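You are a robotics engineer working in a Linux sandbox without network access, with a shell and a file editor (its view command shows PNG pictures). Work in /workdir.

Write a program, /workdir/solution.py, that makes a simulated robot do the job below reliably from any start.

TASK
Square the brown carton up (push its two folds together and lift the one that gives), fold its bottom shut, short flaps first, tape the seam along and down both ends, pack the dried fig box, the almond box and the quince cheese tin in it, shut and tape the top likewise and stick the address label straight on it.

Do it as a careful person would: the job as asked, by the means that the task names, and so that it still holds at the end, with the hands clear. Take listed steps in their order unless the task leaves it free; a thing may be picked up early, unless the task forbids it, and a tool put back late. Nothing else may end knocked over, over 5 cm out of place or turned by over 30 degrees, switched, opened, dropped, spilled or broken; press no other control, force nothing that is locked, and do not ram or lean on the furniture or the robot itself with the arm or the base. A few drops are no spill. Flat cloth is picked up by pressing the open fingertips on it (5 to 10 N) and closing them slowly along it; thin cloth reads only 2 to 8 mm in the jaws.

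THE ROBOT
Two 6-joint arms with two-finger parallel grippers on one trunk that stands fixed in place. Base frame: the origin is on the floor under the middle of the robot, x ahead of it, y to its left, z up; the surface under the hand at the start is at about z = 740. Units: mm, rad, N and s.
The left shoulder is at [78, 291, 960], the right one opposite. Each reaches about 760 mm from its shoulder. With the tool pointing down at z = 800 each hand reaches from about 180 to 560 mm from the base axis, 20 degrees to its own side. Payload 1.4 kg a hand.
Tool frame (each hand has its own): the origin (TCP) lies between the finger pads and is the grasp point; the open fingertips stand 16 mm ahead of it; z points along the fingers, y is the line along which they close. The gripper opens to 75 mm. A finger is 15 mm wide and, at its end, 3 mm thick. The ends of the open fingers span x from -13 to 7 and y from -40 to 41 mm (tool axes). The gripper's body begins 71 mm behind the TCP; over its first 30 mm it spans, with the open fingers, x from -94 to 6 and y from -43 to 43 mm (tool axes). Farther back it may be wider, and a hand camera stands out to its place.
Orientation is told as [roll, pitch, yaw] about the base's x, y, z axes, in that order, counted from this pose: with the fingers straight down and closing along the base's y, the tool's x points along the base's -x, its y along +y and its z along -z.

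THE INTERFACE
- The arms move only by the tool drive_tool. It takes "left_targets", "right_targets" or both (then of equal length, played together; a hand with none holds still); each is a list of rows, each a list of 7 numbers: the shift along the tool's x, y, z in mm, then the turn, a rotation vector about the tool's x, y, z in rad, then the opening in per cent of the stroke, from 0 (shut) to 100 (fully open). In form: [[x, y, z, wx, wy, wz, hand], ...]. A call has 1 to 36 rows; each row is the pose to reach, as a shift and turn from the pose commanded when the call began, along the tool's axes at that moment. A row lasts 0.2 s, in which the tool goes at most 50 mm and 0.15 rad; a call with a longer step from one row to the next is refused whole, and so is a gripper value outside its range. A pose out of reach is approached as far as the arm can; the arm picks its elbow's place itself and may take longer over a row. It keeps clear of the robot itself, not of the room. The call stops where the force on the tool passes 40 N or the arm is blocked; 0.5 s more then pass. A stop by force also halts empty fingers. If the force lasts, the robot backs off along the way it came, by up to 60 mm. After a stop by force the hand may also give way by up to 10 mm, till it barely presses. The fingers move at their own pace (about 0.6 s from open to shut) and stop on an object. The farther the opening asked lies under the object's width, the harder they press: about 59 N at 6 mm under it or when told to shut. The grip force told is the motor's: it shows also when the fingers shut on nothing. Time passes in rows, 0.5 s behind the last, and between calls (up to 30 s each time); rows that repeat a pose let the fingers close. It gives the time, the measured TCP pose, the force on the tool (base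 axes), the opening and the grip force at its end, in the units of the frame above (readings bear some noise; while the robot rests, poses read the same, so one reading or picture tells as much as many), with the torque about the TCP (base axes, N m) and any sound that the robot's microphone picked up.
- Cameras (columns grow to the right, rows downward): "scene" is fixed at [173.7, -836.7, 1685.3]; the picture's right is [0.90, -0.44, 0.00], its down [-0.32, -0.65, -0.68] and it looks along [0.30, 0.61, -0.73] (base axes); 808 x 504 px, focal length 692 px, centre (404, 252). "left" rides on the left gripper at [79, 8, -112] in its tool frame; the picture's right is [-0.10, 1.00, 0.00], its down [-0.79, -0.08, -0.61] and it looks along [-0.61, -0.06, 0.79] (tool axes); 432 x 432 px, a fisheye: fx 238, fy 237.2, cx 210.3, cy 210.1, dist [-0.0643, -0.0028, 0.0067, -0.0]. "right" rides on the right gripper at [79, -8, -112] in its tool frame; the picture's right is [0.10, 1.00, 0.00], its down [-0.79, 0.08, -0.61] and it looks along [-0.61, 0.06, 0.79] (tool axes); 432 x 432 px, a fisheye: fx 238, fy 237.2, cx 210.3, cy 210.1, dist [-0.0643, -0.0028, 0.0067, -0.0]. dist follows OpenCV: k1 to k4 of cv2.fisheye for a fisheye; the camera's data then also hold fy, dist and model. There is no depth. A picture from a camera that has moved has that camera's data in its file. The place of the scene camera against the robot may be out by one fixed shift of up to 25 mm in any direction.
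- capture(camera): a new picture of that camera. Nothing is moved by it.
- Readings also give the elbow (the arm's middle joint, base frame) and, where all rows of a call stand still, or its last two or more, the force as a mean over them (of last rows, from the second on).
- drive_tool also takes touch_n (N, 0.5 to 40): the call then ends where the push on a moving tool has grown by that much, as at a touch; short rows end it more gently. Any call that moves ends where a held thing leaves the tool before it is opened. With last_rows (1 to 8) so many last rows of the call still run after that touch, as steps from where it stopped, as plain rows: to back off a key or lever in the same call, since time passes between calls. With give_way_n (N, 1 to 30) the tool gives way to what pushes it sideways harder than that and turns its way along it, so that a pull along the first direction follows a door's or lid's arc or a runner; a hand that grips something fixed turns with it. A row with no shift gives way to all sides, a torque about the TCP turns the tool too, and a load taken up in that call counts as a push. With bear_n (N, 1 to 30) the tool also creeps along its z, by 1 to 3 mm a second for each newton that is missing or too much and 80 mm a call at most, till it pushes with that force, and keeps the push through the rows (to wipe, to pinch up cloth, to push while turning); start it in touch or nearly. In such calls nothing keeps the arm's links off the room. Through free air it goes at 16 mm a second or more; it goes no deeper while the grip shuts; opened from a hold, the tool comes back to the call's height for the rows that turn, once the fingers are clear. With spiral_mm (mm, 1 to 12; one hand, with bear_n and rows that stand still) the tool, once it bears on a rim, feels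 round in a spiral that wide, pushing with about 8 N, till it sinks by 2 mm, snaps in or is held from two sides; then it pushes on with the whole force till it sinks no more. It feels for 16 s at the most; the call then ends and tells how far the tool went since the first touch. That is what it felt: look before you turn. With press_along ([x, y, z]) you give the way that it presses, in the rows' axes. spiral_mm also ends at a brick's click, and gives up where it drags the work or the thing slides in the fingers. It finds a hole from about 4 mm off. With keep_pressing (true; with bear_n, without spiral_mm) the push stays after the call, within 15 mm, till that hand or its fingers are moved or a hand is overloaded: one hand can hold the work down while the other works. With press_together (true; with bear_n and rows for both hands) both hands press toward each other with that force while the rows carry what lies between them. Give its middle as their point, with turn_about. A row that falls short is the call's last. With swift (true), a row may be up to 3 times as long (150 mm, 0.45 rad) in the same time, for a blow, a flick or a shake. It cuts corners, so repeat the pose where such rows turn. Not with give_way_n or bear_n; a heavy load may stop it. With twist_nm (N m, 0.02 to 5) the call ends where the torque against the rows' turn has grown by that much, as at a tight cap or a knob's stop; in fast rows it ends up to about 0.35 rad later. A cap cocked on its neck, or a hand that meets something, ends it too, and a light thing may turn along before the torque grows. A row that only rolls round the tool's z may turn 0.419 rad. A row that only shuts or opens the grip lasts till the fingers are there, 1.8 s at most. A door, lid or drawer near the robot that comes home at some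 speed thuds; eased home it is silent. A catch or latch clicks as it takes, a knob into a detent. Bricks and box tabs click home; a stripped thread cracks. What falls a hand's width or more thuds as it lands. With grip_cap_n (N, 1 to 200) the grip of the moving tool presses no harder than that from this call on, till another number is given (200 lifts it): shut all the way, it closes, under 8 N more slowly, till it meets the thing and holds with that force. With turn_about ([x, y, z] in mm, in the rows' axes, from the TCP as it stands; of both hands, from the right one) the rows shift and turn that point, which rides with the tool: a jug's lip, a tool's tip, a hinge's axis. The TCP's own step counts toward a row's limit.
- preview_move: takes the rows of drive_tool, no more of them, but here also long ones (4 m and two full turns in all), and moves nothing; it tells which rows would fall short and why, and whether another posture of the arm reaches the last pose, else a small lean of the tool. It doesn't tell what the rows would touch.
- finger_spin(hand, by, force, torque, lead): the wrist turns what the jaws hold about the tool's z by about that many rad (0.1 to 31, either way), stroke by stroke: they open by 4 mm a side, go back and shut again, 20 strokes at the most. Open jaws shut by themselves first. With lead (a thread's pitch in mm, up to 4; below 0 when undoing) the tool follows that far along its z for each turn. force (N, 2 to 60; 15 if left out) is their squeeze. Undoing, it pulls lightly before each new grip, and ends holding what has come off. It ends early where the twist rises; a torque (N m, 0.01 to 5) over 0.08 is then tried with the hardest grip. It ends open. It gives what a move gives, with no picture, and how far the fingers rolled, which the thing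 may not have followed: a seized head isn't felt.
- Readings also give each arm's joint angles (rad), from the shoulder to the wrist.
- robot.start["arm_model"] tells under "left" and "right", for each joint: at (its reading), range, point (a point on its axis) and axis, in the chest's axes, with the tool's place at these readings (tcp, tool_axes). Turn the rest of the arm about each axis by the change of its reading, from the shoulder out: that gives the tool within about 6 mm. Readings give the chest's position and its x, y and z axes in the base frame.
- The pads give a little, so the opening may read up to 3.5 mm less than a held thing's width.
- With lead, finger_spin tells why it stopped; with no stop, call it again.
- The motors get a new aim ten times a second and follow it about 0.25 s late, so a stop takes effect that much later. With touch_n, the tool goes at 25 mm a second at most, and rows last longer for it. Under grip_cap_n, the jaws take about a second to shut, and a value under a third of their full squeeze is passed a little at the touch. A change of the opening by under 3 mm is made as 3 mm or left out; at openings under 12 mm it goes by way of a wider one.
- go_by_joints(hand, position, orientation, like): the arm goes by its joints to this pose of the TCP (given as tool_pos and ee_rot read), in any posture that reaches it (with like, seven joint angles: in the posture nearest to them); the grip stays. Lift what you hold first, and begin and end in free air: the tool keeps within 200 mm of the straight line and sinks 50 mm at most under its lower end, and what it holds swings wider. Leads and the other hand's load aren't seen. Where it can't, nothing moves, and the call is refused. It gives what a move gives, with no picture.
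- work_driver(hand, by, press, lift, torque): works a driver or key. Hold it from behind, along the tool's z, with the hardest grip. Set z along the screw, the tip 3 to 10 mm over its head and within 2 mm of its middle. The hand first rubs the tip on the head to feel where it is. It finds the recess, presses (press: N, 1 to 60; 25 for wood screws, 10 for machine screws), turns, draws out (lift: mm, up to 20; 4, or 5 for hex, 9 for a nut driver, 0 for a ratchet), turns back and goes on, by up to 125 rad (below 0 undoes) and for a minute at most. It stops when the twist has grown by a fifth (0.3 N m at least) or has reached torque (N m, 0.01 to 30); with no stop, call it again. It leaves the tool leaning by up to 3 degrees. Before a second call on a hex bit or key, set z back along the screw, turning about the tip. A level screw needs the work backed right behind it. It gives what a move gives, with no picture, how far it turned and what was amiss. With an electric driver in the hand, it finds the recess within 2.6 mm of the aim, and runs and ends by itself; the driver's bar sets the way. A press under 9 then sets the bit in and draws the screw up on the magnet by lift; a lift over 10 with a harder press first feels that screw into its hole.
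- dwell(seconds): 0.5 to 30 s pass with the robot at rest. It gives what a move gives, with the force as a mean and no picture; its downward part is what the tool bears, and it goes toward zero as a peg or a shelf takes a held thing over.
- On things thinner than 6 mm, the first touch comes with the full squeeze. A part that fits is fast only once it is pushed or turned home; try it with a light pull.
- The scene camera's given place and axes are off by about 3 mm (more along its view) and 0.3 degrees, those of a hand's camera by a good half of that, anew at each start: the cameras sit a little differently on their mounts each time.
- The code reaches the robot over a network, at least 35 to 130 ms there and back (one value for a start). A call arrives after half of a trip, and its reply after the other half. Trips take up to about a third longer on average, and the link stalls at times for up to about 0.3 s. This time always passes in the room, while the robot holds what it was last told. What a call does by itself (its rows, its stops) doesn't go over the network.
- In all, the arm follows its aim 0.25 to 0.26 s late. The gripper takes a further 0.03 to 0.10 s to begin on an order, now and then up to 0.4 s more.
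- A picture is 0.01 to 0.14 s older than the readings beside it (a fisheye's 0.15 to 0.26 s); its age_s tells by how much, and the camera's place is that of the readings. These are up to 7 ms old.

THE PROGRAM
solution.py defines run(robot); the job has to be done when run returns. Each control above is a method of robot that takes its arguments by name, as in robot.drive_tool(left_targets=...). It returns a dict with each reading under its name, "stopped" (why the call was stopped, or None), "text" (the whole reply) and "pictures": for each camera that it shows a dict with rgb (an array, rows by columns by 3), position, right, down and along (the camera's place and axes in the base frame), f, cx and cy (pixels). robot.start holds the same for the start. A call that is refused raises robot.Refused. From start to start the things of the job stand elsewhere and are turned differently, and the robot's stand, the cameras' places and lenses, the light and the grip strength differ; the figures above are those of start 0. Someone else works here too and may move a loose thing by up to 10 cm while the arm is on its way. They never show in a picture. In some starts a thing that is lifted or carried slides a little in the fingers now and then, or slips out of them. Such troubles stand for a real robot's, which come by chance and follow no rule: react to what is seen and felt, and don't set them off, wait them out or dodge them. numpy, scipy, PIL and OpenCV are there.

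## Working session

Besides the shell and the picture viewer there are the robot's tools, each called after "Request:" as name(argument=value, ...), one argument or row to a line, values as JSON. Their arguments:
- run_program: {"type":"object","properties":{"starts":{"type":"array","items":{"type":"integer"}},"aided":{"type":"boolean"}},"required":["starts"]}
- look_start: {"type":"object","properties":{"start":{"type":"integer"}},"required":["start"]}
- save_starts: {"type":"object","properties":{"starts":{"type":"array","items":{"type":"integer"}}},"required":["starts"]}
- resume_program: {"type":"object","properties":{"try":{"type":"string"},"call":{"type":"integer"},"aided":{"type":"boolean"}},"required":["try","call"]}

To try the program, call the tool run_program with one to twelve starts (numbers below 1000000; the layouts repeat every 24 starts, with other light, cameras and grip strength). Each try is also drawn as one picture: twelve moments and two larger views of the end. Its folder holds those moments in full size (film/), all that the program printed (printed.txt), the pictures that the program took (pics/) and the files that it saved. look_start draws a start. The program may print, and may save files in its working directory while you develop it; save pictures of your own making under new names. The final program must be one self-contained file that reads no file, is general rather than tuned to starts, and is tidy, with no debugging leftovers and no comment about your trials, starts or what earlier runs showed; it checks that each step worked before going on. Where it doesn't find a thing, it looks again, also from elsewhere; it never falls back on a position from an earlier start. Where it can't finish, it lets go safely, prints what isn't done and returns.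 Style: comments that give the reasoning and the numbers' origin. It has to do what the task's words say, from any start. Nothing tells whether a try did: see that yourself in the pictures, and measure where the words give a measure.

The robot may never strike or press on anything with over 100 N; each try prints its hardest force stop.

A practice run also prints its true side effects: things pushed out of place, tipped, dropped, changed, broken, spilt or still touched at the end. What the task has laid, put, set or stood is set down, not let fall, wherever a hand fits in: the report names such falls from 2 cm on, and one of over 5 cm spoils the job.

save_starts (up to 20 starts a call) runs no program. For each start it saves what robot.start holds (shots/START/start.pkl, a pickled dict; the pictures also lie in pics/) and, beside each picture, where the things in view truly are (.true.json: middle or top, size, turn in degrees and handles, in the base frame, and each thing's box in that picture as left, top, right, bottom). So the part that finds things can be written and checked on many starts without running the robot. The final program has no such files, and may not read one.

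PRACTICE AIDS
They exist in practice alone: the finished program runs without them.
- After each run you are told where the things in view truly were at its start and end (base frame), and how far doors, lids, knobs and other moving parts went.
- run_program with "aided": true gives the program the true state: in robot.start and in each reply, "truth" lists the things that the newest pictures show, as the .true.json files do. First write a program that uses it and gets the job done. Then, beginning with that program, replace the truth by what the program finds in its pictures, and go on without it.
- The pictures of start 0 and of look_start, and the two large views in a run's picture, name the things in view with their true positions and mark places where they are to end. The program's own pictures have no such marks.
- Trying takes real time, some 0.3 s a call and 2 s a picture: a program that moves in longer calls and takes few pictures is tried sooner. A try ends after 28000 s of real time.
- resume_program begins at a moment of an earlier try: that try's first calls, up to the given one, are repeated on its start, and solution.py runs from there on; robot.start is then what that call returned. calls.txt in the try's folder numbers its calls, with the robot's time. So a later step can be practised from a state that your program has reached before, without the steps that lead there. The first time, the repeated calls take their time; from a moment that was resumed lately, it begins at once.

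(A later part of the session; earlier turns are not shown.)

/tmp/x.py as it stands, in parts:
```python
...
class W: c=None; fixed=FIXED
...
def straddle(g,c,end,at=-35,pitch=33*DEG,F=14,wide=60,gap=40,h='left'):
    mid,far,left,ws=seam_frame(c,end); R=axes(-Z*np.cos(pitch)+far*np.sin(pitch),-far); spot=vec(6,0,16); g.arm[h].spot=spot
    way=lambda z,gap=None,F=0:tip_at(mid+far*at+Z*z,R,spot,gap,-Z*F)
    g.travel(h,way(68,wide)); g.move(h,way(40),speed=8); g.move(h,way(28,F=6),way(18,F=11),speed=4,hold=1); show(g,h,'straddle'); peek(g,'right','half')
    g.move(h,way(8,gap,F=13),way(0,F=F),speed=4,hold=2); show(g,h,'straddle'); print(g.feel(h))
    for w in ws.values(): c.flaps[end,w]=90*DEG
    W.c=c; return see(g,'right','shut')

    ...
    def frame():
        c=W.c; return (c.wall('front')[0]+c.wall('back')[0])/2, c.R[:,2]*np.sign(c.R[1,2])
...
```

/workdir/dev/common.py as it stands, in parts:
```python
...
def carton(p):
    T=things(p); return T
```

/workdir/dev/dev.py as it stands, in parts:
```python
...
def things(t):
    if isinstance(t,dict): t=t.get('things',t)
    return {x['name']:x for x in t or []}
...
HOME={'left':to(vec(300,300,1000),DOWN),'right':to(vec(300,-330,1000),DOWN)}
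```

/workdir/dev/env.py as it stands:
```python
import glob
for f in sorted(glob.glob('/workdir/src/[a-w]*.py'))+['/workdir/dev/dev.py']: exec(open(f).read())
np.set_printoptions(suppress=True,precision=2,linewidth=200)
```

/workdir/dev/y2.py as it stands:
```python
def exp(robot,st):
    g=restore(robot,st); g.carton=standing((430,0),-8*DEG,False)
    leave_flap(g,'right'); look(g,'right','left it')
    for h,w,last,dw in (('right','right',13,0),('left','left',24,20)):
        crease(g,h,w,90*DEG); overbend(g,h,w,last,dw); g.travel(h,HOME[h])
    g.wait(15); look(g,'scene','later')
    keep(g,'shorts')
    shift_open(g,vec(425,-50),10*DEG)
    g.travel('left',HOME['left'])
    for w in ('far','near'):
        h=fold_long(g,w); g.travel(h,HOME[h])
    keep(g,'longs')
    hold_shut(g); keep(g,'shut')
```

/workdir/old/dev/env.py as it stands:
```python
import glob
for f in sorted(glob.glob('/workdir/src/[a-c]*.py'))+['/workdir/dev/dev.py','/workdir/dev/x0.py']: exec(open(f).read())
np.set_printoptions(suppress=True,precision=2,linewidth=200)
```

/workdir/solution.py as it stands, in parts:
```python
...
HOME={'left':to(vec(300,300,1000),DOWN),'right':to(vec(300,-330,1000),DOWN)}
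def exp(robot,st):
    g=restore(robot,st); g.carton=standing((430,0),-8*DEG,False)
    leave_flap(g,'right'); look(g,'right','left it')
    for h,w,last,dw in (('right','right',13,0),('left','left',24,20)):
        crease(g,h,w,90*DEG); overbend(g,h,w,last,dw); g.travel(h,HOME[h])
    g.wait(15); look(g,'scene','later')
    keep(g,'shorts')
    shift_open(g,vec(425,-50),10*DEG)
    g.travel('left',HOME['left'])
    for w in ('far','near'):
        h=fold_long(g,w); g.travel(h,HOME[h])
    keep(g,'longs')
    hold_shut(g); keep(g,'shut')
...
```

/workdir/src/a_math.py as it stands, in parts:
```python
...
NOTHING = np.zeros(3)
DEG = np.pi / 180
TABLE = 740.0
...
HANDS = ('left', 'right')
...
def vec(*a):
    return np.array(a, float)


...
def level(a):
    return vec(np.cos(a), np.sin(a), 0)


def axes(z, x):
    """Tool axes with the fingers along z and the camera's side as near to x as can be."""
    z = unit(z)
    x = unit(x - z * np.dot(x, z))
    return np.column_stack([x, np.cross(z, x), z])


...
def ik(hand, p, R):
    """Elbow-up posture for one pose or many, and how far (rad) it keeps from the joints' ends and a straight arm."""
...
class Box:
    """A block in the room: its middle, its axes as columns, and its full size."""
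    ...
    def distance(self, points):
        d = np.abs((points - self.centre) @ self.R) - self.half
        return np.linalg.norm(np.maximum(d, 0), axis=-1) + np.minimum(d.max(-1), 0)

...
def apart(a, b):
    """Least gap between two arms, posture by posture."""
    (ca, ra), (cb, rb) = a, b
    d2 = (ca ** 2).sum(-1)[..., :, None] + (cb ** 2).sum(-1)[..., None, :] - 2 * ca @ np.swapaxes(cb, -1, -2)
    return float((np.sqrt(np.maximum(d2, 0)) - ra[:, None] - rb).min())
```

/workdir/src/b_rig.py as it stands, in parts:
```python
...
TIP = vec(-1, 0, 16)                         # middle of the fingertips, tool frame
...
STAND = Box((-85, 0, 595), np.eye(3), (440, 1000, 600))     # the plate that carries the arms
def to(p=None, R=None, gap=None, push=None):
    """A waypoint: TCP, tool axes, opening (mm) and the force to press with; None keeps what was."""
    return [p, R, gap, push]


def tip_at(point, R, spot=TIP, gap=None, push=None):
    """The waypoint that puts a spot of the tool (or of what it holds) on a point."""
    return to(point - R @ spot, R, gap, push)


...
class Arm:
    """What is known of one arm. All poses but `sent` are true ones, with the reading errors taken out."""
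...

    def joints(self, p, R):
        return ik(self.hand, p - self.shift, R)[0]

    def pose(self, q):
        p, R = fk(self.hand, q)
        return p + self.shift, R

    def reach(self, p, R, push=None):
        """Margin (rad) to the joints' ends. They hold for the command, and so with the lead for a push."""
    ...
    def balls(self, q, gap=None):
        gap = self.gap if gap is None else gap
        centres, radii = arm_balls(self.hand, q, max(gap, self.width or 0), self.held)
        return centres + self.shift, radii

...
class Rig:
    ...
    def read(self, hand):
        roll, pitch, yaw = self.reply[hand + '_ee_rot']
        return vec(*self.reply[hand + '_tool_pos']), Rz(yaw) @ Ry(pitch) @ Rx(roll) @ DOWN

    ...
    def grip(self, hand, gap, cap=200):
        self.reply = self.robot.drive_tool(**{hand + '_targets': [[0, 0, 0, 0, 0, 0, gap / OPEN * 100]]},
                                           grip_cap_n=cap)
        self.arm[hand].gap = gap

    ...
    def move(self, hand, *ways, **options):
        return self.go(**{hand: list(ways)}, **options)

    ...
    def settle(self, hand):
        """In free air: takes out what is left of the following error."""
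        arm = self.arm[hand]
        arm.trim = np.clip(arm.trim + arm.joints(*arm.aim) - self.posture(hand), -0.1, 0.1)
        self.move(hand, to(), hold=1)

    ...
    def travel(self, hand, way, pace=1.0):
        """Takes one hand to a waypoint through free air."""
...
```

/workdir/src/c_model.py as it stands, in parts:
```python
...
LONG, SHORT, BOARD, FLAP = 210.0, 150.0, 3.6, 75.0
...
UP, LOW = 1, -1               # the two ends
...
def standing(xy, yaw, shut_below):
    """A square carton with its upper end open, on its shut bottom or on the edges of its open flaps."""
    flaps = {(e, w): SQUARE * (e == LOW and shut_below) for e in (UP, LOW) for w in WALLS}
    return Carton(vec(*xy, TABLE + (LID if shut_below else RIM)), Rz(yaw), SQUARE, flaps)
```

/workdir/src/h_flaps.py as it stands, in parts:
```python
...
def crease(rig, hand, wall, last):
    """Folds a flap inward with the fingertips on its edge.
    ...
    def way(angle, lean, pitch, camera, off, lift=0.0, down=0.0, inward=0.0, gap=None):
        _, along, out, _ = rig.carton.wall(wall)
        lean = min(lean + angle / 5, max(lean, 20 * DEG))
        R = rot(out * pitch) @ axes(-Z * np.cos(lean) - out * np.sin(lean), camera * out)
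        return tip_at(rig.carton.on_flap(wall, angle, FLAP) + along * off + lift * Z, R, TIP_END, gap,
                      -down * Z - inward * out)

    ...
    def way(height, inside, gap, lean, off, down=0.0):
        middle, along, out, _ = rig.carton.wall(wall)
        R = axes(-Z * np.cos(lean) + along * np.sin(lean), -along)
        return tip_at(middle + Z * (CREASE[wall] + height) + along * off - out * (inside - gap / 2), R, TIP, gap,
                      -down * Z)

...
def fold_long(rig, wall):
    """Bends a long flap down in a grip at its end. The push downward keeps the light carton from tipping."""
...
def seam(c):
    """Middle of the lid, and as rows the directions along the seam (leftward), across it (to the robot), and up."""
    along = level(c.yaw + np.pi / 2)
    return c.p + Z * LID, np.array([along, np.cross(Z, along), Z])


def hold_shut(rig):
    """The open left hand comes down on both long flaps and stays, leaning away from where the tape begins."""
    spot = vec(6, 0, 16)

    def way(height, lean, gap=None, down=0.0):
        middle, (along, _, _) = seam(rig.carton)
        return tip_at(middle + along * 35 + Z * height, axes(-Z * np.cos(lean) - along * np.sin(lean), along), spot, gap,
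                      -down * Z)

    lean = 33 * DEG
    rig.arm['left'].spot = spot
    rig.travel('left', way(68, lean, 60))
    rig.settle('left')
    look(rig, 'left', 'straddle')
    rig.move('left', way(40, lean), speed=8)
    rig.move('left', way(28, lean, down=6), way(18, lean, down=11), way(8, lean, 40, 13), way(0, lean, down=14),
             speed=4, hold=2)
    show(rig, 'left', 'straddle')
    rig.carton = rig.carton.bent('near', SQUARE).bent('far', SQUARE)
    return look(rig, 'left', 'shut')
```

```bash
cd /workdir && python3 - <<'E'
s=open('dev/y2.py').read()
s=s.replace("""    for w in ('far','near'):
        h=fold_long(g,w); g.travel(h,HOME[h])
""","""    h=fold_long(g,'far'); g.travel(h,HOME[h])
    crease(g,'right','near',91*DEG); g.travel('right',HOME['right'])
""")
open('dev/y2.py','w').write(s)
s=open('src/h_flaps.py').read()
s=s.replace("""    def way(height, lean, gap=None, down=0.0):
        middle, (along, _, _) = seam(rig.carton)
        return tip_at(middle + along * 35 + Z * height, axes""","""    def way(height, lean, gap=None, down=0.0, off=0):
        middle, (along, across, _) = seam(rig.carton)
        return tip_at(middle + along * 35 + across * off + Z * height, axes""")
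s=s.replace("rig.travel('left', way(68, lean, 60))","off = FLAP / 2 * (np.sin(rig.carton.flaps[UP, 'far']) - np.sin(rig.carton.flaps[UP, 'near']))\n    rig.travel('left', way(75, lean, 72, off=off))")
s=s.replace("rig.move('left', way(40, lean), speed=8)","rig.move('left', way(46, lean, off=off), speed=8)")
s=s.replace("way(28, lean, down=6), way(18, lean, down=11), way(8, lean, 40, 13)","way(34, lean, down=6, off=off / 2), way(20, lean, 60, 11), way(8, lean, 40, 13)")
open('src/h_flaps.py','w').write(s)
E
dev/B dev/y2.py 031 held
```

```text
crease right right 1 [14. 12.] [1, 0]
overbend right right 0.75 [0.20943951023931956, -40]
   grasp 0.0
   !! t=30 apart 253 reach {'r': 0.08} obst {'r': 202}
crease left left 1 [14. -6.] [-1, 0]
overbend left left 0.83 [0.13962634015954636, -30]
   grasp 0.1
== mark shorts call 26 t=98
shift [(1, ['near', 1], 'left'), (0.17338868071124244, ['near', -1], 'right')]
long far [(1, 1, 75, 85, 70, 'left'), (-333.33, -1, 60, 70, 85, 'right')]
crease near right 1 [14. -6.] [1, 0]
   !! t=142 apart 279 reach {'r': 0.09} obst {'r': 211}
   !! t=157 apart 290 reach {'r': 0.08} obst {'r': 208}
== mark longs call 50 t=159
== mark shut call 54 t=169resume 031_start6 call 35
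```

Request:
resume_program(
  try="031_start6",
  call=35,
  aided=true,
)

```text
start 6: the program ran to its end; ended at 274 s after 83 calls; force stops 0; side effects: parcel back bottom is still touched; parcel front bottom is still touched; picture: runs/048_start6/film.png
truly, at the start (base frame, mm): dried fig box middle [353.0, 113.0, 758.0], turned -84.0 degrees; brown carton inside top [440.0, -55.0, 818.0], turned -90.0 degrees; almond box middle [417.0, 288.0, 757.0], turned -80.0 degrees; quince cheese tin middle [385.0, -385.0, 762.0], turned -90.0 degrees; address label middle [595.0, 200.0, 815.0], turned -90.0 degrees; brown carton back bottom flap middle [396.0, -205.0, 751.0], turned to 0.0 degrees (shut 90.0, open 0.0); brown carton right bottom flap middle [400.0, -235.0, 744.0], turned to -0.0 degrees (shut 90.0, open 0.0); brown carton back wall middle [490.0, -205.0, 751.0], turned to 178.0 degrees (shut 90.0, open 0.0); brown carton front bottom flap middle [396.0, -55.0, 742.0], turned to 0.0 degrees (shut 90.0, open 0.0); brown carton right wall middle [490.0, -235.0, 744.0], turned to 2.0 degrees (shut 90.0, open 0.0); brown carton left bottom flap middle [400.0, -25.0, 748.0], turned to 0.0 degrees (shut 90.0, open 0.0); brown carton left wall middle [490.0, -25.0, 748.0], turned to 2.0 degrees (shut 90.0, open 0.0); brown carton back top flap middle [584.0, -205.0, 751.0], turned to 0.0 degrees (shut 90.0, open 0.0); brown carton right top flap middle [580.0, -235.0, 744.0], turned to -0.0 degrees (shut 90.0, open 0.0); label feeder middle [621.0, 200.0, 777.0], turned -90.0 degrees; brown carton front top flap middle [584.0, -55.0, 742.0], turned to 0.0 degrees (shut 90.0, open 0.0)
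truly, at the end (base frame, mm): brown carton middle [337.0, -59.0, 871.0], turned -79.0 degrees; dried fig box middle [418.0, 396.0, 758.0], turned 10.0 degrees; brown carton inside top [412.0, -44.0, 921.0], turned -79.0 degrees; almond box middle [417.0, 288.0, 757.0], turned -80.0 degrees; quince cheese tin middle [385.0, -386.0, 762.0], turned -91.0 degrees; address label middle [595.0, 200.0, 815.0], turned -90.0 degrees; brown carton left bottom flap middle [398.0, 19.0, 923.0], turned to 90.1 degrees (shut 90.0, open 0.0); brown carton back bottom flap middle [451.0, -44.0, 928.0], turned to 89.2 degrees (shut 90.0, open 0.0); brown carton front bottom flap middle [374.0, -52.0, 927.0], turned to 90.3 degrees (shut 90.0, open 0.0); brown carton left wall middle [393.0, 57.0, 871.0], turned to 87.4 degrees (shut 90.0, open 0.0); brown carton back wall middle [489.0, -36.0, 871.0], turned to 92.6 degrees (shut 90.0, open 0.0); brown carton right bottom flap middle [427.0, -115.0, 923.0], turned to 90.6 degrees (shut 90.0, open 0.0); brown carton right wall middle [433.0, -153.0, 871.0], turned to 87.4 degrees (shut 90.0, open 0.0); brown carton left top flap middle [393.0, 57.0, 781.0], turned to 0.0 degrees (shut 90.0, open 0.0); brown carton back top flap middle [489.0, -36.0, 778.0], turned to -0.5 degrees (shut 90.0, open 0.0); brown carton front top flap middle [339.0, -59.0, 778.0], turned to 4.1 degrees (shut 90.0, open 0.0)
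truly, parts that move: brown carton back bottom flap turns from 90 (shut) to 0 (open) degrees: 0 at the start, -6.2 to 89.2 on the way, 89.2 at the end; brown carton right bottom flap turns from 90 (shut) to 0 (open) degrees: -0 at the start, -0 to 167.8 on the way, 90.6 at the end; brown carton back wall turns from 90 (shut) to 0 (open) degrees: 178 at the start, 92.2 to 178 on the way, 92.6 at the end; brown carton front bottom flap turns from 90 (shut) to 0 (open) degrees: 0 at the start, -0.3 to 90.3 on the way, 90.3 at the end; brown carton right wall turns from 90 (shut) to 0 (open) degrees: 2 at the start, 2 to 87.8 on the way, 87.4 at the end; brown carton left bottom flap turns from 90 (shut) to 0 (open) degrees: 0 at the start, 0 to 148.4 on the way, 90.1 at the end; brown carton left wall turns from 90 (shut) to 0 (open) degrees: 2 at the start, 2 to 87.8 on the way, 87.4 at the end; brown carton back top flap turns from 90 (shut) to 0 (open) degrees: 0 at the start, -0.5 to 2.3 on the way, -0.5 at the end
```

```bash
cd /workdir && dev/L 170
```

```text
   [0 left it] c=[436  14 871] yaw -8.4 skew 80 UP n0 l0 f-3 r1 LOW n1 l0 f0 r-0
crease right right 1 [14. 12.] [1, 0]
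   [1 edge] c=[436  14 871] yaw -8.4 skew 80 UP n0 l0 f-3 r1 LOW n1 l0 f0 r-0
creased  t=106 r spot [439. -23. 922.] err [-4.9 -2.4 -3. ] [-0.8  1.1 -0.3] F [0.3 0.7 4.2] w 0.0
   [2 creased] c=[445  11 871] yaw -12.7 skew 87 UP n0 l0 f-6 r97 LOW n0 l0 f2 r-0
   [3 free] c=[446  13 871] yaw -12.0 skew 85 UP n0 l0 f-6 r50 LOW n0 l0 f2 r-0
overbend right right 0.64 [0.2792526803190927, -35]
   [4 over] c=[446  13 871] yaw -12.0 skew 85 UP n0 l0 f-6 r50 LOW n0 l? f2 r-0
down     t=119 r spot [397. -63. 892.] err [1.3 1.8 3.3] [-0.1 -0.4 -0.3] F [ 0.7 -0.2  3.9] w 41.7
   [5 down] c=[449  13 871] yaw -13.1 skew 87 UP n0 l0 f-6 r133 LOW n-0 l0 f1 r-0
squeezed t=121 r spot [394. -71. 888.] err [ 2.5  6.4 -0.5] [ 0.7 -0.3  0.2] F [4.1 4.6 3.1] w 11.6
   grasp 2.6
   [6 squeezed] c=[449  20 873] yaw -12.5 skew 86 UP n0 l0 f-6 r168 LOW n-0 l0 f1 r-0
   [7 free] c=[442  11 871] yaw -10.4 skew 87 UP n0 l0 f-6 r116 LOW n0 l0 f1 r-0
crease left left 1 [ 14. -12.] [1, 0]
   [8 edge] c=[442  11 871] yaw -10.4 skew 87 UP n0 l0 f-6 r116 LOW n0 l0 f1 r?
creased  t=140 l spot [441.  45. 920.] err [-2.6  2.2 -5.5] [0.9 1.1 0.2] F [1.  0.  4.8] w 0.0
   [9 creased] c=[441  11 871] yaw -10.6 skew 87 UP n-0 l95 f-6 r91 LOW n0 l0 f1 r-0
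   [10 free] c=[441  11 871] yaw -10.7 skew 87 UP n-0 l49 f-6 r91 LOW n0 l0 f? r-0
overbend left left 0.83 [0.13962634015954636, -30]
   [11 over] c=[441  11 871] yaw -10.7 skew 87 UP n-0 l49 f-6 r91 LOW n0 l? f1 r-0
down     t=152 l spot [427. 110. 891.] err [-0.9  4.   2.9] [0.7 0.6 0.5] F [0.2 0.9 5.7] w 42.0
   [12 down] c=[441  14 871] yaw -11.3 skew 87 UP n-0 l129 f-6 r91 LOW n0 l0 f? r-0
squeezed t=154 l spot [428. 112. 890.] err [-1.9 -0.6  1.4] [0.1 0.8 0.1] F [ 4.4 -3.3  4.4] w 23.3
   grasp 2.5
   [13 squeezed] c=[440   7 871] yaw -10.7 skew 87 UP n-0 l148 f-6 r91 LOW n0 l0 f? r-0
   [14 free] c=[439  13 871] yaw -12.9 skew 87 UP n-0 l93 f-6 r91 LOW n0 l? f? r-0
   [15 later] c=[439  13 871] yaw -12.9 skew 87 UP n-0 l93 f-6 r91 LOW n0 l? f? r-0
== mark shorts call 77 t=196
shift [(1, ['near', 1], 'left'), (0.2419178946429875, ['near', -1], 'right')]
   [16 flap] c=[439  13 871] yaw -12.9 skew 87 UP n-0 l93 f-6 r91 LOW n0 l0 f? r-0
   [17 shifted] c=[420 -48 871] yaw 10.0 skew 87 UP n0 l91 f-6 r91 LOW n0 l0 f? r-0
long far [(0.94, 1, 80, 85, 70, 'left'), (-333.33, -1, 60, 70, 85, 'right')]
   [18 flap] c=[420 -48 871] yaw 10.0 skew 87 UP n0 l91 f-6 r91 LOW n0 l0 f1 r?
long     t=229 l spot [457.  41. 981.] err [ 1.  -0.9  0. ] [-0.1  1.  -0. ] F [3.9 0.1 7.2] w 2.6
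   [19 long] c=[418 -48 871] yaw 10.0 skew 87 UP n0 l90 f25 r91 LOW n1 l0 f-0 r-0
long     t=232 l spot [436.  37. 963.] err [-0.1 -1.  -1.9] [-0.   0.6 -0.5] F [-0.4  1.2 10.1] w 2.6
   [20 long] c=[419 -48 871] yaw 9.5 skew 88 UP n0 l90 f51 r91 LOW n0 l0 f1 r-0
long     t=234 l spot [425.  35. 943.] err [-0.5 -0.8 -4.5] [ 0.2  0.3 -0.5] F [0.3 0.7 8.8] w 2.6
   [21 long] c=[420 -48 871] yaw 9.5 skew 88 UP n0 l90 f71 r91 LOW n0 l0 f2 r-0
   [22 free] c=[421 -48 871] yaw 9.9 skew 87 UP n0 l90 f35 r91 LOW n0 l0 f2 r?
crease near right 1 [14. -6.] [1, 0]
   [23 edge] c=[421 -48 871] yaw 9.8 skew 87 UP n0 l90 f35 r91 LOW n0 l0 f? r-0
creased  t=258 r spot [418. -42. 933.] err [-1.1  2.6  5.4] [0.9 0.  0. ] F [ 2.5  3.  10.4] w 0.0
   [24 creased] c=[422 -48 871] yaw 9.8 skew 87 UP n90 l90 f35 r91 LOW n-1 l0 f2 r?
   [25 free] c=[423 -48 871] yaw 10.0 skew 87 UP n47 l90 f35 r91 LOW n-1 l0 f? r-0
== mark longs call 112 t=264
   [26 straddle] c=[423 -48 871] yaw 10.0 skew 87 UP n47 l90 f35 r91 LOW n-1 l0 f2 r?
straddle t=273 l spot [417.  -7. 924.] err [ 0.8  6.3 -4.8] [ 1.8 -0.3  0.4] F [ 1.9  0.  15.2] w 39.2
   [27 shut] c=[413 -48 871] yaw 11.0 skew 87 UP n90 l90 f89 r91 LOW n4 l0 f-0 r?
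== mark shut call 118 t=273
```

```bash
cd /workdir
for r in 040 041 042 043; do echo "=== $r"; python3 - <<E
s=open('/workdir/runs/${r}_start6/solution.py').read(); i=s.rindex('def exp('); print(s[i:i+2200].split('\nST=')[0][:2200])
E
grep -v '^   \[' runs/${r}_start6/log.txt | cut -c1-190 | head -42; done
```

```text
=== 040
def exp(robot,st):
    g=restore(robot,st); end='bottom'; c=W.c; mid,far,left,ws=seam_frame(c,end); h='right'
    g2=get_gun(g); W.more=g2; way=lambda s,th,**k:tape_way(c,end,s,th,g2,**k)
    g.travel(h,way(-50,0,off=25)); g.settle(h); show(g,h,'ready'); tapeinfo(peek(g,'scene','ready')); keep(g,'gun')
    g.move(h,way(-50,0),speed=4,hold=1); show(g,h,'touch'); g.move(h,way(-50,0,F=4),hold=3); show(g,h,'press'); print(g.feel(h)); tapeinfo(peek(g,'scene','wall'))
    g.move(h,way(-25,0,F=4),way(0,0,F=4),speed=4,hold=1); show(g,h,'up'); print(g.feel(h)); tapeinfo(peek(g,'scene','up'))
    g.move(h,way(7,0,F=5),way(14,0,F=7),way(20,0,F=10),way(45,0,F=12),speed=4,hold=1); show(g,h,'top'); print(g.feel(h)); tapeinfo(peek(g,'scene','top')); peek(g,'left','top')
    keep(g,'ontop')
at gun   t=283 r spot [ 451. -495.  748.] err [-1.9 -1.4  0.1] [-0.1 -0.  -0.6] F [-0.6 -0.6  0.9] w 50.0
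lifted   t=287 r spot [ 667. -498.  814.] err [ 2.3 -4.7  0. ] [-0.3 -0.5 -0.4] F [ 4.9 -1.9 -6. ] w 21.8
at gun   t=306 r spot [ 458. -482.  747.] err [-1.9 -0.9 -0.2] [ 0.1  0.4 -0.2] F [ 0.4 -0.3  2.3] w 49.8
lifted   t=310 r spot [ 581. -336.  812.] err [ 1.8 -1.5 -1.6] [ 0.3 -0.1 -0.5] F [-0.8  0.2 -6. ] w 21.8
ready    t=318 r spot [582. -14. 880.] err [3.1 1.7 1.2] [ 0.2 -0.8  0.5] F [-7.2 -1.3 -5.4] w 21.8
      {'centre': [625.0, -34.0, 1016.0], 'yaw': 7.0, 'tilt': 90, 'foot_top_z': [862.0, 1170.0], 'handles': [[609.0, -29.0, 1109.0]]} red tape gun
== mark gun call 162 t=318
touch    t=321 r spot [556. -10. 871.] err [ 0.8 -2.4 -7.5] [-0.4  0.9 -0.1] F [ 7.8  1.3 -2.7] w 21.8
press    t=322 r spot [550.  -8. 870.] err [-4.7 -1.1 -8.1] [-0.3  1.6  0.2] F [10.8 -0.4 -2.8] w 21.8
[-3.53  0.99  1.02]
      {'centre': [604.0, -31.0, 1005.0], 'yaw': -162.0, 'tilt': 89, 'foot_top_z': [850.0, 1161.0], 'handles': [[590.0, -24.0, 1099.0]]} red tape gun
   >> #166 t=326 heard : rip
up       t=326 r spot [551.  -8. 921.] err [-4.  -1.  -7.7] [-0.4  1.7 -0.1] F [-3.1 -2.2 -7.2] w 21.8
[-3.44  1.41  1.09]
      {'centre': [604.0, -31.0, 1055.0], 'yaw': -160.0, 'tilt': 89, 'foot_top_z': [899.0, 1210.0], 'handles': [[590.0, -24.0, 1149.0]]} red tape gun
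   >> #168 t=330 heard : rip
top      t=330 r spot [540. -37. 864.] err [ 20.4 -41.6 -76.7] [-7.5  2.6 -5.5] F [ 7.6 -1.3 -4.8] w 21.8
[-3.54  0.54  0.91]
      {'centre': [594.0, -47.0, 1000.0], 'yaw': -111.0, 'tilt': 82, 'foot_top_z': [844.0, 1157.0], 'handles': [[583.0, -27.0, 1093.0]]} red tape gun
== mark ontop call 170 t=330
=== 041
def exp(robot,st):
    g=restore(robot,st); end='bottom'; c=W.c; h='right'; g2=W.more; a=LONG/2+BOARD; r=12.5
    go,at=tape(g,c,end,g2)
    rehold(g,c,end); keep(g,'near')
    for k in range(8):
        go((a-4+4*k,r,-55,1,-3),free=(0,1,0),tag='edge')
        if at()[2]<-2 or (DRY and k==3): break
    z=min(at()[2],-5); go((a+r,z,-55,-3.5,-.7),free=(0,1,1),tag='wall'); go((a+r,-30,-55,-3.5,-.7),free=(0,1,1),tag='wall'); go((a+r,-50,-55,-3.5,-.7),free=(0,1,1),tag='wall')
    peek(g,'scene','wall'); keep(g,'down')
    for th in (-42,-32,-22):
        go((a+r,-50,th,-3.5,0),free=(0,1,1),tag='cut'); peek(g,'scene','cut',True)
    go((a+r,-50,-22,0,0),(a+r+40,-50,-22,0,0),tag='away'); peek(g,'scene','away'); keep(g,'taped')
touch  t=321 at [-122.4   -2.1  -58. ] err [-1.3 -2.1 -8. ] rot [ 0.6  0.8 -0.1] feel [-0.1 -0.2  1.1] fix [0. 0. 0.]
press  t=322 at [-117.5   -1.7  -54.7] err [ 3.6 -1.7 -4.7] rot [ 0.8  1.6 -0.1] feel [ 3.7 -0.8  1.3] fix [0. 2. 6.]
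up     t=324 at [-117.9    1.5  -24.3] err [3.2 1.5 0.7] rot [ 0.7  1.7 -0.2] feel [ 3.6 -0.9  1.9] fix [ 0.  3. 10.]
up     t=326 at [-117.3    2.1   -2.1] err [3.8 2.1 1.9] rot [ 0.7  1.6 -0.1] feel [ 3.6 -0.7  1.9] fix [ 0.  2. 10.]
edge   t=327 at [-116.1    0.2   -0.4] err [ 5.   0.2 -2.4] rot [ 0.8  1.9 -0.1] feel [ 3.5 -1.2  2.2] fix [0. 0. 8.]
edge   t=328 at [-114.    -1.1    9.7] err [ 4.1 -1.1  4.7] rot [ 0.2  1.9 -0.3] feel [ 3.4 -0.4  0.7] fix [ 0. -0.  8.]
   >> #169 t=329 heard : rip
edge   t=329 at [-67.3   2.2  19.7] err [47.8  2.2 11.7] rot [0.8 7.3 3.2] feel [ 0.6 -1.5 -0.3] fix [0. 1. 8.]
   >> #171 t=332 heard : rip
top    t=332 at [-55.7  -1.7  16.7] err [ 6.6 -1.7  4.2] rot [-0.1  1.6  0.6] feel [ 0.2  1.  -7.2] fix [ 0. -1.  0.]
top    t=334 at [-56.6  -1.1  16.5] err [12.  -1.1  4. ] rot [0.1 2.6 2.1] feel [-0.3  0.9 -8.3] fix [-5.  0.  0.]
top    t=336 at [-51.9   0.6  16.2] err [-18.3   0.6   3.7] rot [-0.2  0.1 -0.1] feel [ 0.8  1.2 -7.9] fix [-15.   1.   0.]
   >> #178 t=346 heard : rip, rip
top    t=346 at [-6.6  2.  15.3] err [-6.6  2.   2.8] rot [-0.1 -0.8 -0.3] feel [ 1.3  0.3 -6.9] fix [-0.  1.  0.]
   >> #179 t=350 heard : rip, rip
top    t=350 at [37.   1.5 14.3] err [2.  1.5 1.8] rot [ 0.  -0.5  0.4] feel [ 1.5 -0.9 -6.1] fix [ 5. -1.  0.]
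   >> #180 t=354 heard : rip, rip
top    t=354 at [71.  0. 14.] err [1.  0.  1.5] rot [ 0.  -0.5  0.1] feel [ 2.  -1.1 -6. ] fix [ 3. -2.  0.]
   >> #181 t=357 heard : rip
top    t=357 at [94.8 -1.1 13.6] err [ 0.2 -1.1  1.1] rot [ 0.7 -1.   0.1] feel [ 2.8 -1.3 -5.7] fix [ 3. -2.  0.]
   >> #183 t=361 heard : rip
rehold   t=364 l spot [475.  30. 924.] err [-1.5  0.4 -4.5] [ 0.2  0.3 -0.1] F [ 2.8 -1.6 10.8] w 40.3
== mark near call 186 t=364
edge   t=366 at [107.7   2.2  13.4] err [3.1 2.2 0.9] rot [ 0.5 -0.5  0.5] feel [ 2.6 -1.4 -1.7] fix [ 2. -1.  0.]
edge   t=367 at [113.5   1.1  12.7] err [4.9 1.1 0.2] rot [ 0.4 -0.3  0.8] feel [ 2.2 -1.3 -1.9] fix [ 2. -3.  0.]
edge   t=368 at [125.6  -5.7  -4.1] err [ 13.   -5.7 -16.6] rot [2.4 1.8 1.3] feel [ 0.7 -0.5 -0.8] fix [ 2. -4.  0.]
   >> #190 t=370 heard : rip
wall   t=370 at [121.3   0.5  -4.9] err [0.2 0.5 0.1] rot [ 0.7 -0.3 -0.4] feel [-2.5 -0.3  0.1] fix [2. 1. 0.]
wall   t=372 at [119.5  12.   -4.2] err [-1.6 12.  25.8] rot [-3.3 -1.7 -0.2] feel [-3.7  0.7 -3. ] fix [ 2.  0. -0.]
wall   t=375 at [118.6  22.8  -3.7] err [-2.5 22.8 46.3] rot [-9.4 -4.6  0.5] feel [-5.2  2.5 -7.5] fix [  2.  -9. -21.]
== mark down call 193 t=375
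cut    t=378 at [118.5  37.9   4.2] err [-2.6 37.9 54.2] rot [-17.1  -6.2   2.6] feel [-4.6  1.3 -8. ] fix [  2. -27. -58.]
   STOP #196 stopped in row 12 (right hand): the arm was blocked; the commanded pose is now the measured one
cut    t=381 at [131.4  37.1 -19.4] err [10.3 37.1 30.6] rot [-8.6 -3.9 -0.3] feel [ 2.4 -6.4 -1. ] fix [   2.  -58. -101.]
   >> #198 t=387 heard : snap
cut    t=387 at [  71.9  -71.5 -141.5] err [-49.2 -71.5 -91.5] rot [-4.8 -7.7 -4.9] feel [ 1.6 -2.4  0.5] fix [   2.  -87. -126.]
away   t=393 at [144.7 -16.3 -77.7] err [-16.4 -16.3 -27.7] rot [-3.8 -3.4 -1.7] feel [ 0.8  2.2 -3.7] fix [  2. -30. -52.]
== mark taped call 201 t=393
=== 042
def exp(robot,st):
    g=restore(robot,st); end='bottom'; c=W.c; h='right'; g2=W.more; a=LONG/2+BOARD; r=12.5
    go,at,fix=taper(g,c,end,g2,(2,-1,0)); th=-74
    go((a-10,r,th,1,-4),free=(1,1,0),tag='turn')
    for k in range(8):
        go((a-4+4*k,r,th,1,-3),free=(0,1,0),tag='edge')
        if at()[2]<-2 or (DRY and k==3): break
    z=min(at()[2],-12); go((a+r,z,th,-1.5,-.7),free=(0,1,1),tag='wall'); go((a+r,-28,th,-3,-.7),free=(0,1,1),tag='wall'); go((a+r,-45,th,-3,-.7),free=(0,1,1),tag='wall')
    peek(g,'scene','wall'); keep(g,'down')
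    for th in (-62,-52,-44,-36,-28,-20):
        go((a+r,-45,th,-3,0),free=(0,1,0),tag=f'cut{th}'); peek(g,'scene',f'cut{th}',True)
        if 'snap' in g.reply.get('heard',''): break
    keep(g,'cut')
turn   t=368 at [100.4   1.6  11.5] err [ 1.8  1.6 -1. ] rot [ 0.9 -0.6  0.3] feel [ 3.7 -2.  -2.8] fix [ 2. -1.  0.]
edge   t=370 at [106.7   1.5  11.2] err [ 2.1  1.5 -1.3] rot [ 0.8 -0.8  0.8] feel [ 3.2 -1.9 -2.2] fix [ 1. -2.  0.]
edge   t=371 at [109.8   0.7  11.6] err [ 1.2  0.7 -0.9] rot [ 0.9 -0.9  0.9] feel [ 4.1 -2.7 -1.9] fix [ 1. -3.  0.]
edge   t=372 at [120.1   1.    3.7] err [ 7.5  1.  -8.8] rot [1.  0.7 1.5] feel [ 1.6 -1.2 -1.8] fix [ 1. -4.  0.]
edge   t=373 at [125.7  -3.8 -11. ] err [  9.1  -3.8 -23.5] rot [2.9 1.8 1.4] feel [ 2.2 -1.6  0.1] fix [ 1. -5.  0.]
   >> #192 t=375 heard : rip
wall   t=375 at [121.8   1.1 -12.2] err [ 0.7  1.1 -0.2] rot [ 0.5 -0.5  0.2] feel [ 0.4 -1.4 -0. ] fix [ 1. -2.  0.]
wall   t=376 at [120.8   3.5 -12. ] err [-0.3  3.5 16. ] rot [-1.3 -1.8  0.2] feel [-1.9 -0.6 -1.9] fix [ 1. -3.  0.]
   >> #194 t=378 heard : rip
wall   t=378 at [121.3  -2.  -47.8] err [ 0.2 -2.  -2.8] rot [ 0.4 -2.6  0.5] feel [-1.  -1.1 -1.4] fix [  1.  -5. -12.]
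== mark down call 195 t=378
cut-62 t=381 at [124.9   4.  -48.9] err [ 3.8  4.  -3.9] rot [-0.8 -0.6  0.9] feel [-2.3 -0.9 -0.1] fix [  1.  -4. -10.]
cut-52 t=384 at [125.3   4.8 -45.7] err [ 4.2  4.8 -0.7] rot [-1.6 -0.2  0.7] feel [-2.6 -1.  -0.1] fix [  1.  -7. -10.]
cut-44 t=386 at [125.    4.9 -42.7] err [3.9 4.9 2.3] rot [-2.4 -0.2  1.5] feel [-1.5 -3.6  1.6] fix [  1. -11. -10.]
   >> #202 t=388 heard : snap
cut-36 t=388 at [126.8   5.1 -41.6] err [5.7 5.1 3.4] rot [-2.7 -0.3  1.7] feel [-2.2 -3.2  1.2] fix [  1. -12. -10.]
== mark cut call 203 t=388
=== 043
def exp(robot,st):
    g=restore(robot,st); end='bottom'; c=W.c; h='right'; g2=W.more; a=LONG/2+BOARD; r=12.5
    go,at,fix=taper(g,c,end,g2,(0,-5,-5)); go((a+r,-45,-45,0,0),(a+r+30,-45,-45,0,0),tag='away')
    g.move('left',to(push=0*Z),to(g.arm['left'].aim[0]+35*Z),speed=10)
    R=Rz(62*DEG); pose2=(vec(450,-510,769)-R@vec(-105,-25,0),R); gun_put(g,pose2,g2); W.more=g2
    mid,far,left,ws=seam_frame(c,end)
    g.travel('left',tip_at(mid-far*170+Z*20,axes(far*.75-Z*.66,-Z),gap=75)); peek(g,'left','near end'); keep(g,'taped')
    c=tumble(g,c,0*Z,(470,0),a0=54*DEG); keep(g,'lying')
    c=tumble(g,c,c.R[:,0]*33,(460,0),a0=62*DEG); keep(g,'upright')
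away   t=391 at [147.9  -2.  -47.8] err [-3.2 -2.  -2.8] rot [-0.2 -0.5 -0.2] feel [ 1.6 -1.7  1.3] fix [ 0. -5. -5.]
== mark taped call 214 t=417
pinch    t=432 l spot [464. 106. 869.] err [-1.6 -0.1 -2.2] [-0.   0.6  0.1] F [ 3.7  9.  -1.9] w 50.0
         t=432 r spot [416. -44. 861.] err [  0.8  -1.4 -10.7] [-0.6  1.3 -0.5] F [ -6.8 -11.5   3.4] w 49.8
up       t=436 l spot [467.  74. 939.] err [-2.6 -4.3 12.2] [-2.5 -1.  -1.3] F [-4.7  8.7  1.5] w 50.0
         t=436 r spot [468. -77. 909.] err [ -2.2   2.  -17.9] [-2.8  1.6  0.1] F [-3.5 -7.  -0.9] w 49.8
up       t=440 l spot [475.  74. 885.] err [ 5.3 -4.7 14.6] [-2.6 -1.7  0.4] F [-4.5  5.6  1.9] w 50.0
         t=440 r spot [459. -75. 857.] err [-10.9   3.3 -13.4] [-1.9  0.9  1.9] F [-7.4 -7.1 -0.9] w 49.8
down     t=442 l spot [476.  74. 864.] err [ 6.3 -4.3 14.5] [-2.7 -1.6  0.6] F [-4.4  6.2  3.8] w 50.0
         t=442 r spot [460. -75. 838.] err [-10.1   3.5 -12.2] [-1.9  1.3  2.2] F [-5.9 -6.4  0.6] w 49.8
== mark lying call 228 t=445
pinch    t=460 l spot [446.  76. 839.] err [ 1.  -0.4  1. ] [-0.1 -0.4  0.1] F [-2.3 11.4  3.5] w 50.0
         t=460 r spot [444. -82. 831.] err [ 0.4 -0.8 -6.8] [-0.   1.1 -0.1] F [ -1.8 -11.6   2.5] w 49.8
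up       t=463 l spot [459.  77. 909.] err [-1.2 -2.   4.7] [-0.8 -0.6 -0.6] F [-4.2  8.4  1.2] w 50.0
         t=463 r spot [458. -77. 894.] err [ -2.    1.7 -10.5] [-1.2  0.8  0.1] F [-3.6 -8.6  0.4] w 49.8
up       t=467 l spot [462.  75. 878.] err [ 1.7 -3.1  7.5] [-1.4 -1.3 -0.1] F [-4.3  6.4  2.3] w 50.0
         t=467 r spot [454. -75. 862.] err [-6.4  3.2 -8.5] [-1.3  1.1  1.3] F [-5.7 -5.7  0.6] w 49.8
down     t=469 l spot [465.  77. 859.] err [ 5.4 -1.9  9. ] [-1.4 -2.   0.2] F [-1.4  8.   2. ] w 50.0
         t=469 r spot [460. -75. 851.] err [-0.3  3.4  1.1] [ 0.6 -0.7  0.9] F [-4.4 -6.4  2.1] w 49.8
== mark upright call 242 t=472
```

```bash
cd /workdir && cat > src/i_tape.py <<'E'


# ---------------------------------------------------------------- the tape gun

# The gun's frame, measured in the pictures: origin in the roll's hub, x to its front, z up as it lies on its side.
ROLLER, ROLLER_RADIUS = vec(107, -61, 0), 12.5
HANDLE_Y, HANDLE_WIDTH = -25.0, 22.0
GUN_HEIGHT = TABLE + 29       # of the hub, lying
GUN_BALLS = np.array([(28 * np.cos(a), 28 * np.sin(a), 0, 30) for a in np.arange(7) * 2 * np.pi / 7]
                     + [(x, HANDLE_Y, 0, 17) for x in (-70, -100, -125, -150, -175)]
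                     + [(x, -50, z, 15) for x in (55, 80, 105) for z in (-14, 14)])
# The hand's pose in that frame. The wrist only rolls far enough for taping with its camera toward the gun's front,
# and only reaches the gun where it lies with the camera toward its rear.
CARRY = vec(-95, HANDLE_Y, -6), axes(-Z, -X)
WORK = vec(-80, HANDLE_Y, -6), axes(-Z, X)


def gun_box(pose):
    return Box(pose[0] + pose[1] @ vec(-36.5, -8, 0), pose[1], (310, 130, 58))


def on_gun(pose, grip, above=0.0, gap=None):
    return to(pose[0] + pose[1] @ grip[0] + Z * above, pose[1] @ grip[1], gap)


def carry_gun(rig, grip):
    arm, inside = rig.arm['right'], lambda p: (p - grip[0]) @ grip[1]
    arm.held = np.c_[inside(GUN_BALLS[:, :3]), GUN_BALLS[:, 3]]
    arm.load, arm.spot, arm.width = (5, inside(vec(0, -15, 0))), inside(ROLLER), HANDLE_WIDTH


def take_gun(rig, pose, grip):
    rig.travel('right', on_gun(pose, grip, 70, 50))
    rig.settle('right')
    rig.move('right', on_gun(pose, grip), speed=12, hold=1)
    rig.move('right', to(gap=0), hold=4)
    carry_gun(rig, grip)
    del rig.things['gun']
    rig.move('right', on_gun(pose, grip, 45), speed=10, hold=1)


def put_gun(rig, pose, grip):
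    rig.travel('right', on_gun(pose, grip, 45))
    rig.move('right', on_gun(pose, grip, 2), speed=7)
    rig.arm['right'].empty()
    rig.move('right', to(), hold=1)
    rig.move('right', to(gap=50), hold=2)
    rig.things['gun'] = gun_box(pose)
    rig.move('right', on_gun(pose, grip, 70), speed=20)


def roller_at(c, grip, place, tilt, push=NOTHING):
    """The roller's middle at this place (along, across, above) from the lid's middle; tilt leans the handle ahead."""
    middle, S = seam(c)
    front = -Z * np.cos(tilt) - S[0] * np.sin(tilt)
    G = np.column_stack([front, np.cross(S[1], front), S[1]])
    return to(middle + place @ S + G @ (grip[0] - ROLLER), G @ grip[1], None, push @ S)
E
python3 - <<'E'
s=open('/workdir/src/b_rig.py').read()
s=s.replace('''    def joints(self, p, R):
        return ik(''','''    def empty(self):
        self.load = self.held = self.width = None
        self.spot = TIP

    def joints(self, p, R):
        return ik(''',1)
open('/workdir/src/b_rig.py','w').write(s)
E
cat > /tmp/s2.py <<'E'
exec(open('/workdir/dev/env.py').read())
class G: pass
g=G(); g.arm={h:Arm(h) for h in HANDS}; carry_gun(g,WORK); A=g.arm['right']; Lf=g.arm['left']
a=LONG/2+BOARD; r=12.5
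def ways(c,T):
    pts=[(-a-r-20,-55,0,0,0),(-a-r,-55,0,3.5,0),(-a,r,0,1,-3),(-30,r,0,1,-6),(40,r,45,1,-6),(a-10,r,T,1,-3),(a+r,-10,T,-1,0),(a+r,-55,T,-3,0),(a+r,-55,30,-3,0),(a+r+30,-55,30,0,0)]
    return [roller_at(c,WORK,vec(t,0,z),th*DEG,vec(ft,0,fz)) for t,z,th,ft,fz in pts]
for shut in (False,True):
  for x,y,yaw in ((420,-50,10),(420,-100,10),(420,-140,10),(450,-100,10),(480,-90,10),(480,-140,10),(450,-140,5),(450,-140,0),(450,-180,10),(420,-100,20)):
    c=standing((x,y),yaw*DEG,shut); s=f'{shut} {x} {y} {yaw}:'
    for T in (74,88):
        W=ways(c,T); m=[A.reach(w[0],w[1],w[3]) for w in W]; q=A.joints(np.array([w[0] for w in W]),np.array([w[1] for w in W])); B=A.balls(q,22)
        st=(STAND.distance(B[0])-B[1])[...,:-13].min(); st2=(STAND.distance(B[0])-B[1])[...,-2:].min()
        mid,S=seam(c); best=(-1e3,)
        for at,off,lean,ld,ty in product((-40,0,35),(0,),(0,15,28),range(0,360,45),range(-90,91,45)):
            if lean==0 and ld: continue
            d=level(ld*DEG); R=axes(-Z*np.cos(lean*DEG)-d*np.sin(lean*DEG),-level(ty*DEG)); w=tip_at(mid+S[0]*at+S[1]*off,R)
            mm=Lf.reach(w[0],w[1],-12*Z)
            if mm<.1: continue
            bl=Lf.balls(Lf.joints(w[0],w[1]),30); ap=apart(bl,(B[0][5:],B[1]))
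            best=max(best,(round(ap),at,lean,ld,ty,round(mm,2)))
        s+=f'  T{T} m {min(m):.2f}@{np.argmin(m)} stand {st:.0f}/{st2:.0f} hold {best}'
    print(s)
E
python3 /tmp/s2.py
```

```text
False 420 -50 10:  T74 m 0.21@7 stand 75/61 hold (-15, 35, 28, 180, 0, 0.51)  T88 m 0.20@7 stand 44/26 hold (-10, 0, 28, 135, 0, 0.65)
False 420 -100 10:  T74 m 0.24@7 stand 75/60 hold (-22, 35, 28, 135, -45, 0.59)  T88 m 0.22@7 stand 44/25 hold (-15, 0, 28, 135, 0, 0.56)
False 420 -140 10:  T74 m 0.26@7 stand 75/60 hold (-29, 35, 28, 135, 0, 0.56)  T88 m 0.24@7 stand 44/24 hold (-22, 35, 28, 135, -45, 0.49)
False 450 -100 10:  T74 m 0.29@7 stand 98/80 hold (-23, 35, 28, 135, -45, 0.52)  T88 m 0.28@7 stand 73/52 hold (-23, 35, 28, 135, -45, 0.52)
False 480 -90 10:  T74 m 0.34@7 stand 123/103 hold (-29, 35, 28, 135, 0, 0.51)  T88 m 0.32@7 stand 102/79 hold (-29, 35, 28, 135, 0, 0.51)
False 480 -140 10:  T74 m 0.37@7 stand 123/102 hold (-42, 35, 28, 135, 45, 0.51)  T88 m 0.35@7 stand 102/78 hold (-38, 35, 28, 135, 0, 0.12)
False 450 -140 5:  T74 m 0.27@7 stand 121/100 hold (-31, 35, 28, 135, 0, 0.43)  T88 m 0.25@7 stand 101/77 hold (-31, 35, 28, 135, 0, 0.43)
False 450 -140 0:  T74 m 0.22@7 stand 146/123 hold (-36, 35, 28, 135, -90, 0.38)  T88 m 0.20@7 stand 130/106 hold (-36, 35, 28, 135, -90, 0.38)
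False 450 -180 10:  T74 m 0.35@7 stand 98/78 hold (-42, 35, 28, 135, 45, 0.49)  T88 m 0.33@7 stand 73/50 hold (-42, 35, 28, 135, 45, 0.49)
False 420 -100 20:  T74 m 0.34@7 stand 49/41 hold (-18, 35, 28, 135, -45, 0.6)  T88 m 0.32@7 stand -2/-13 hold (-14, 0, 28, 135, 0, 0.56)
True 420 -50 10:  T74 m 0.21@7 stand 44/24 hold (7, 0, 28, 135, -45, 0.88)  T88 m 0.18@7 stand 40/22 hold (7, 0, 28, 135, -45, 0.88)
True 420 -100 10:  T74 m 0.24@7 stand 44/23 hold (4, 0, 28, 135, -45, 0.76)  T88 m 0.22@7 stand 40/21 hold (4, 0, 28, 135, -45, 0.76)
True 420 -140 10:  T74 m 0.26@7 stand 44/23 hold (-7, 0, 28, 135, 0, 0.65)  T88 m 0.24@7 stand 40/20 hold (-5, -40, 28, 135, 45, 0.45)
True 450 -100 10:  T74 m 0.29@7 stand 74/51 hold (-7, 35, 28, 180, 0, 0.58)  T88 m 0.28@7 stand 70/49 hold (-7, 35, 28, 180, 0, 0.58)
True 480 -90 10:  T74 m 0.34@7 stand 104/80 hold (-7, 0, 28, 135, 0, 0.56)  T88 m 0.32@7 stand 100/77 hold (-7, 0, 28, 135, 0, 0.56)
True 480 -140 10:  T74 m 0.37@7 stand 104/79 hold (-22, 35, 28, 135, -45, 0.34)  T88 m 0.35@7 stand 100/76 hold (-22, 35, 28, 135, -45, 0.34)
True 450 -140 5:  T74 m 0.27@7 stand 101/76 hold (-11, 0, 28, 135, 0, 0.44)  T88 m 0.25@7 stand 99/75 hold (-11, 0, 28, 135, 0, 0.44)
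True 450 -140 0:  T74 m 0.22@7 stand 129/103 hold (-11, 0, 28, 135, 0, 0.44)  T88 m 0.20@7 stand 129/104 hold (-11, 0, 28, 135, 0, 0.44)
True 450 -180 10:  T74 m 0.35@7 stand 74/49 hold (-22, 35, 28, 135, -45, 0.2)  T88 m 0.28@7 stand 70/47 hold (-22, 35, 28, 135, -45, 0.2)
True 420 -100 20:  T74 m 0.34@7 stand -6/-23 hold (-1, -40, 28, 135, 45, 0.51)  T88 m 0.32@7 stand -12/-28 hold (11, -40, 28, 135, 45, 0.51)
```

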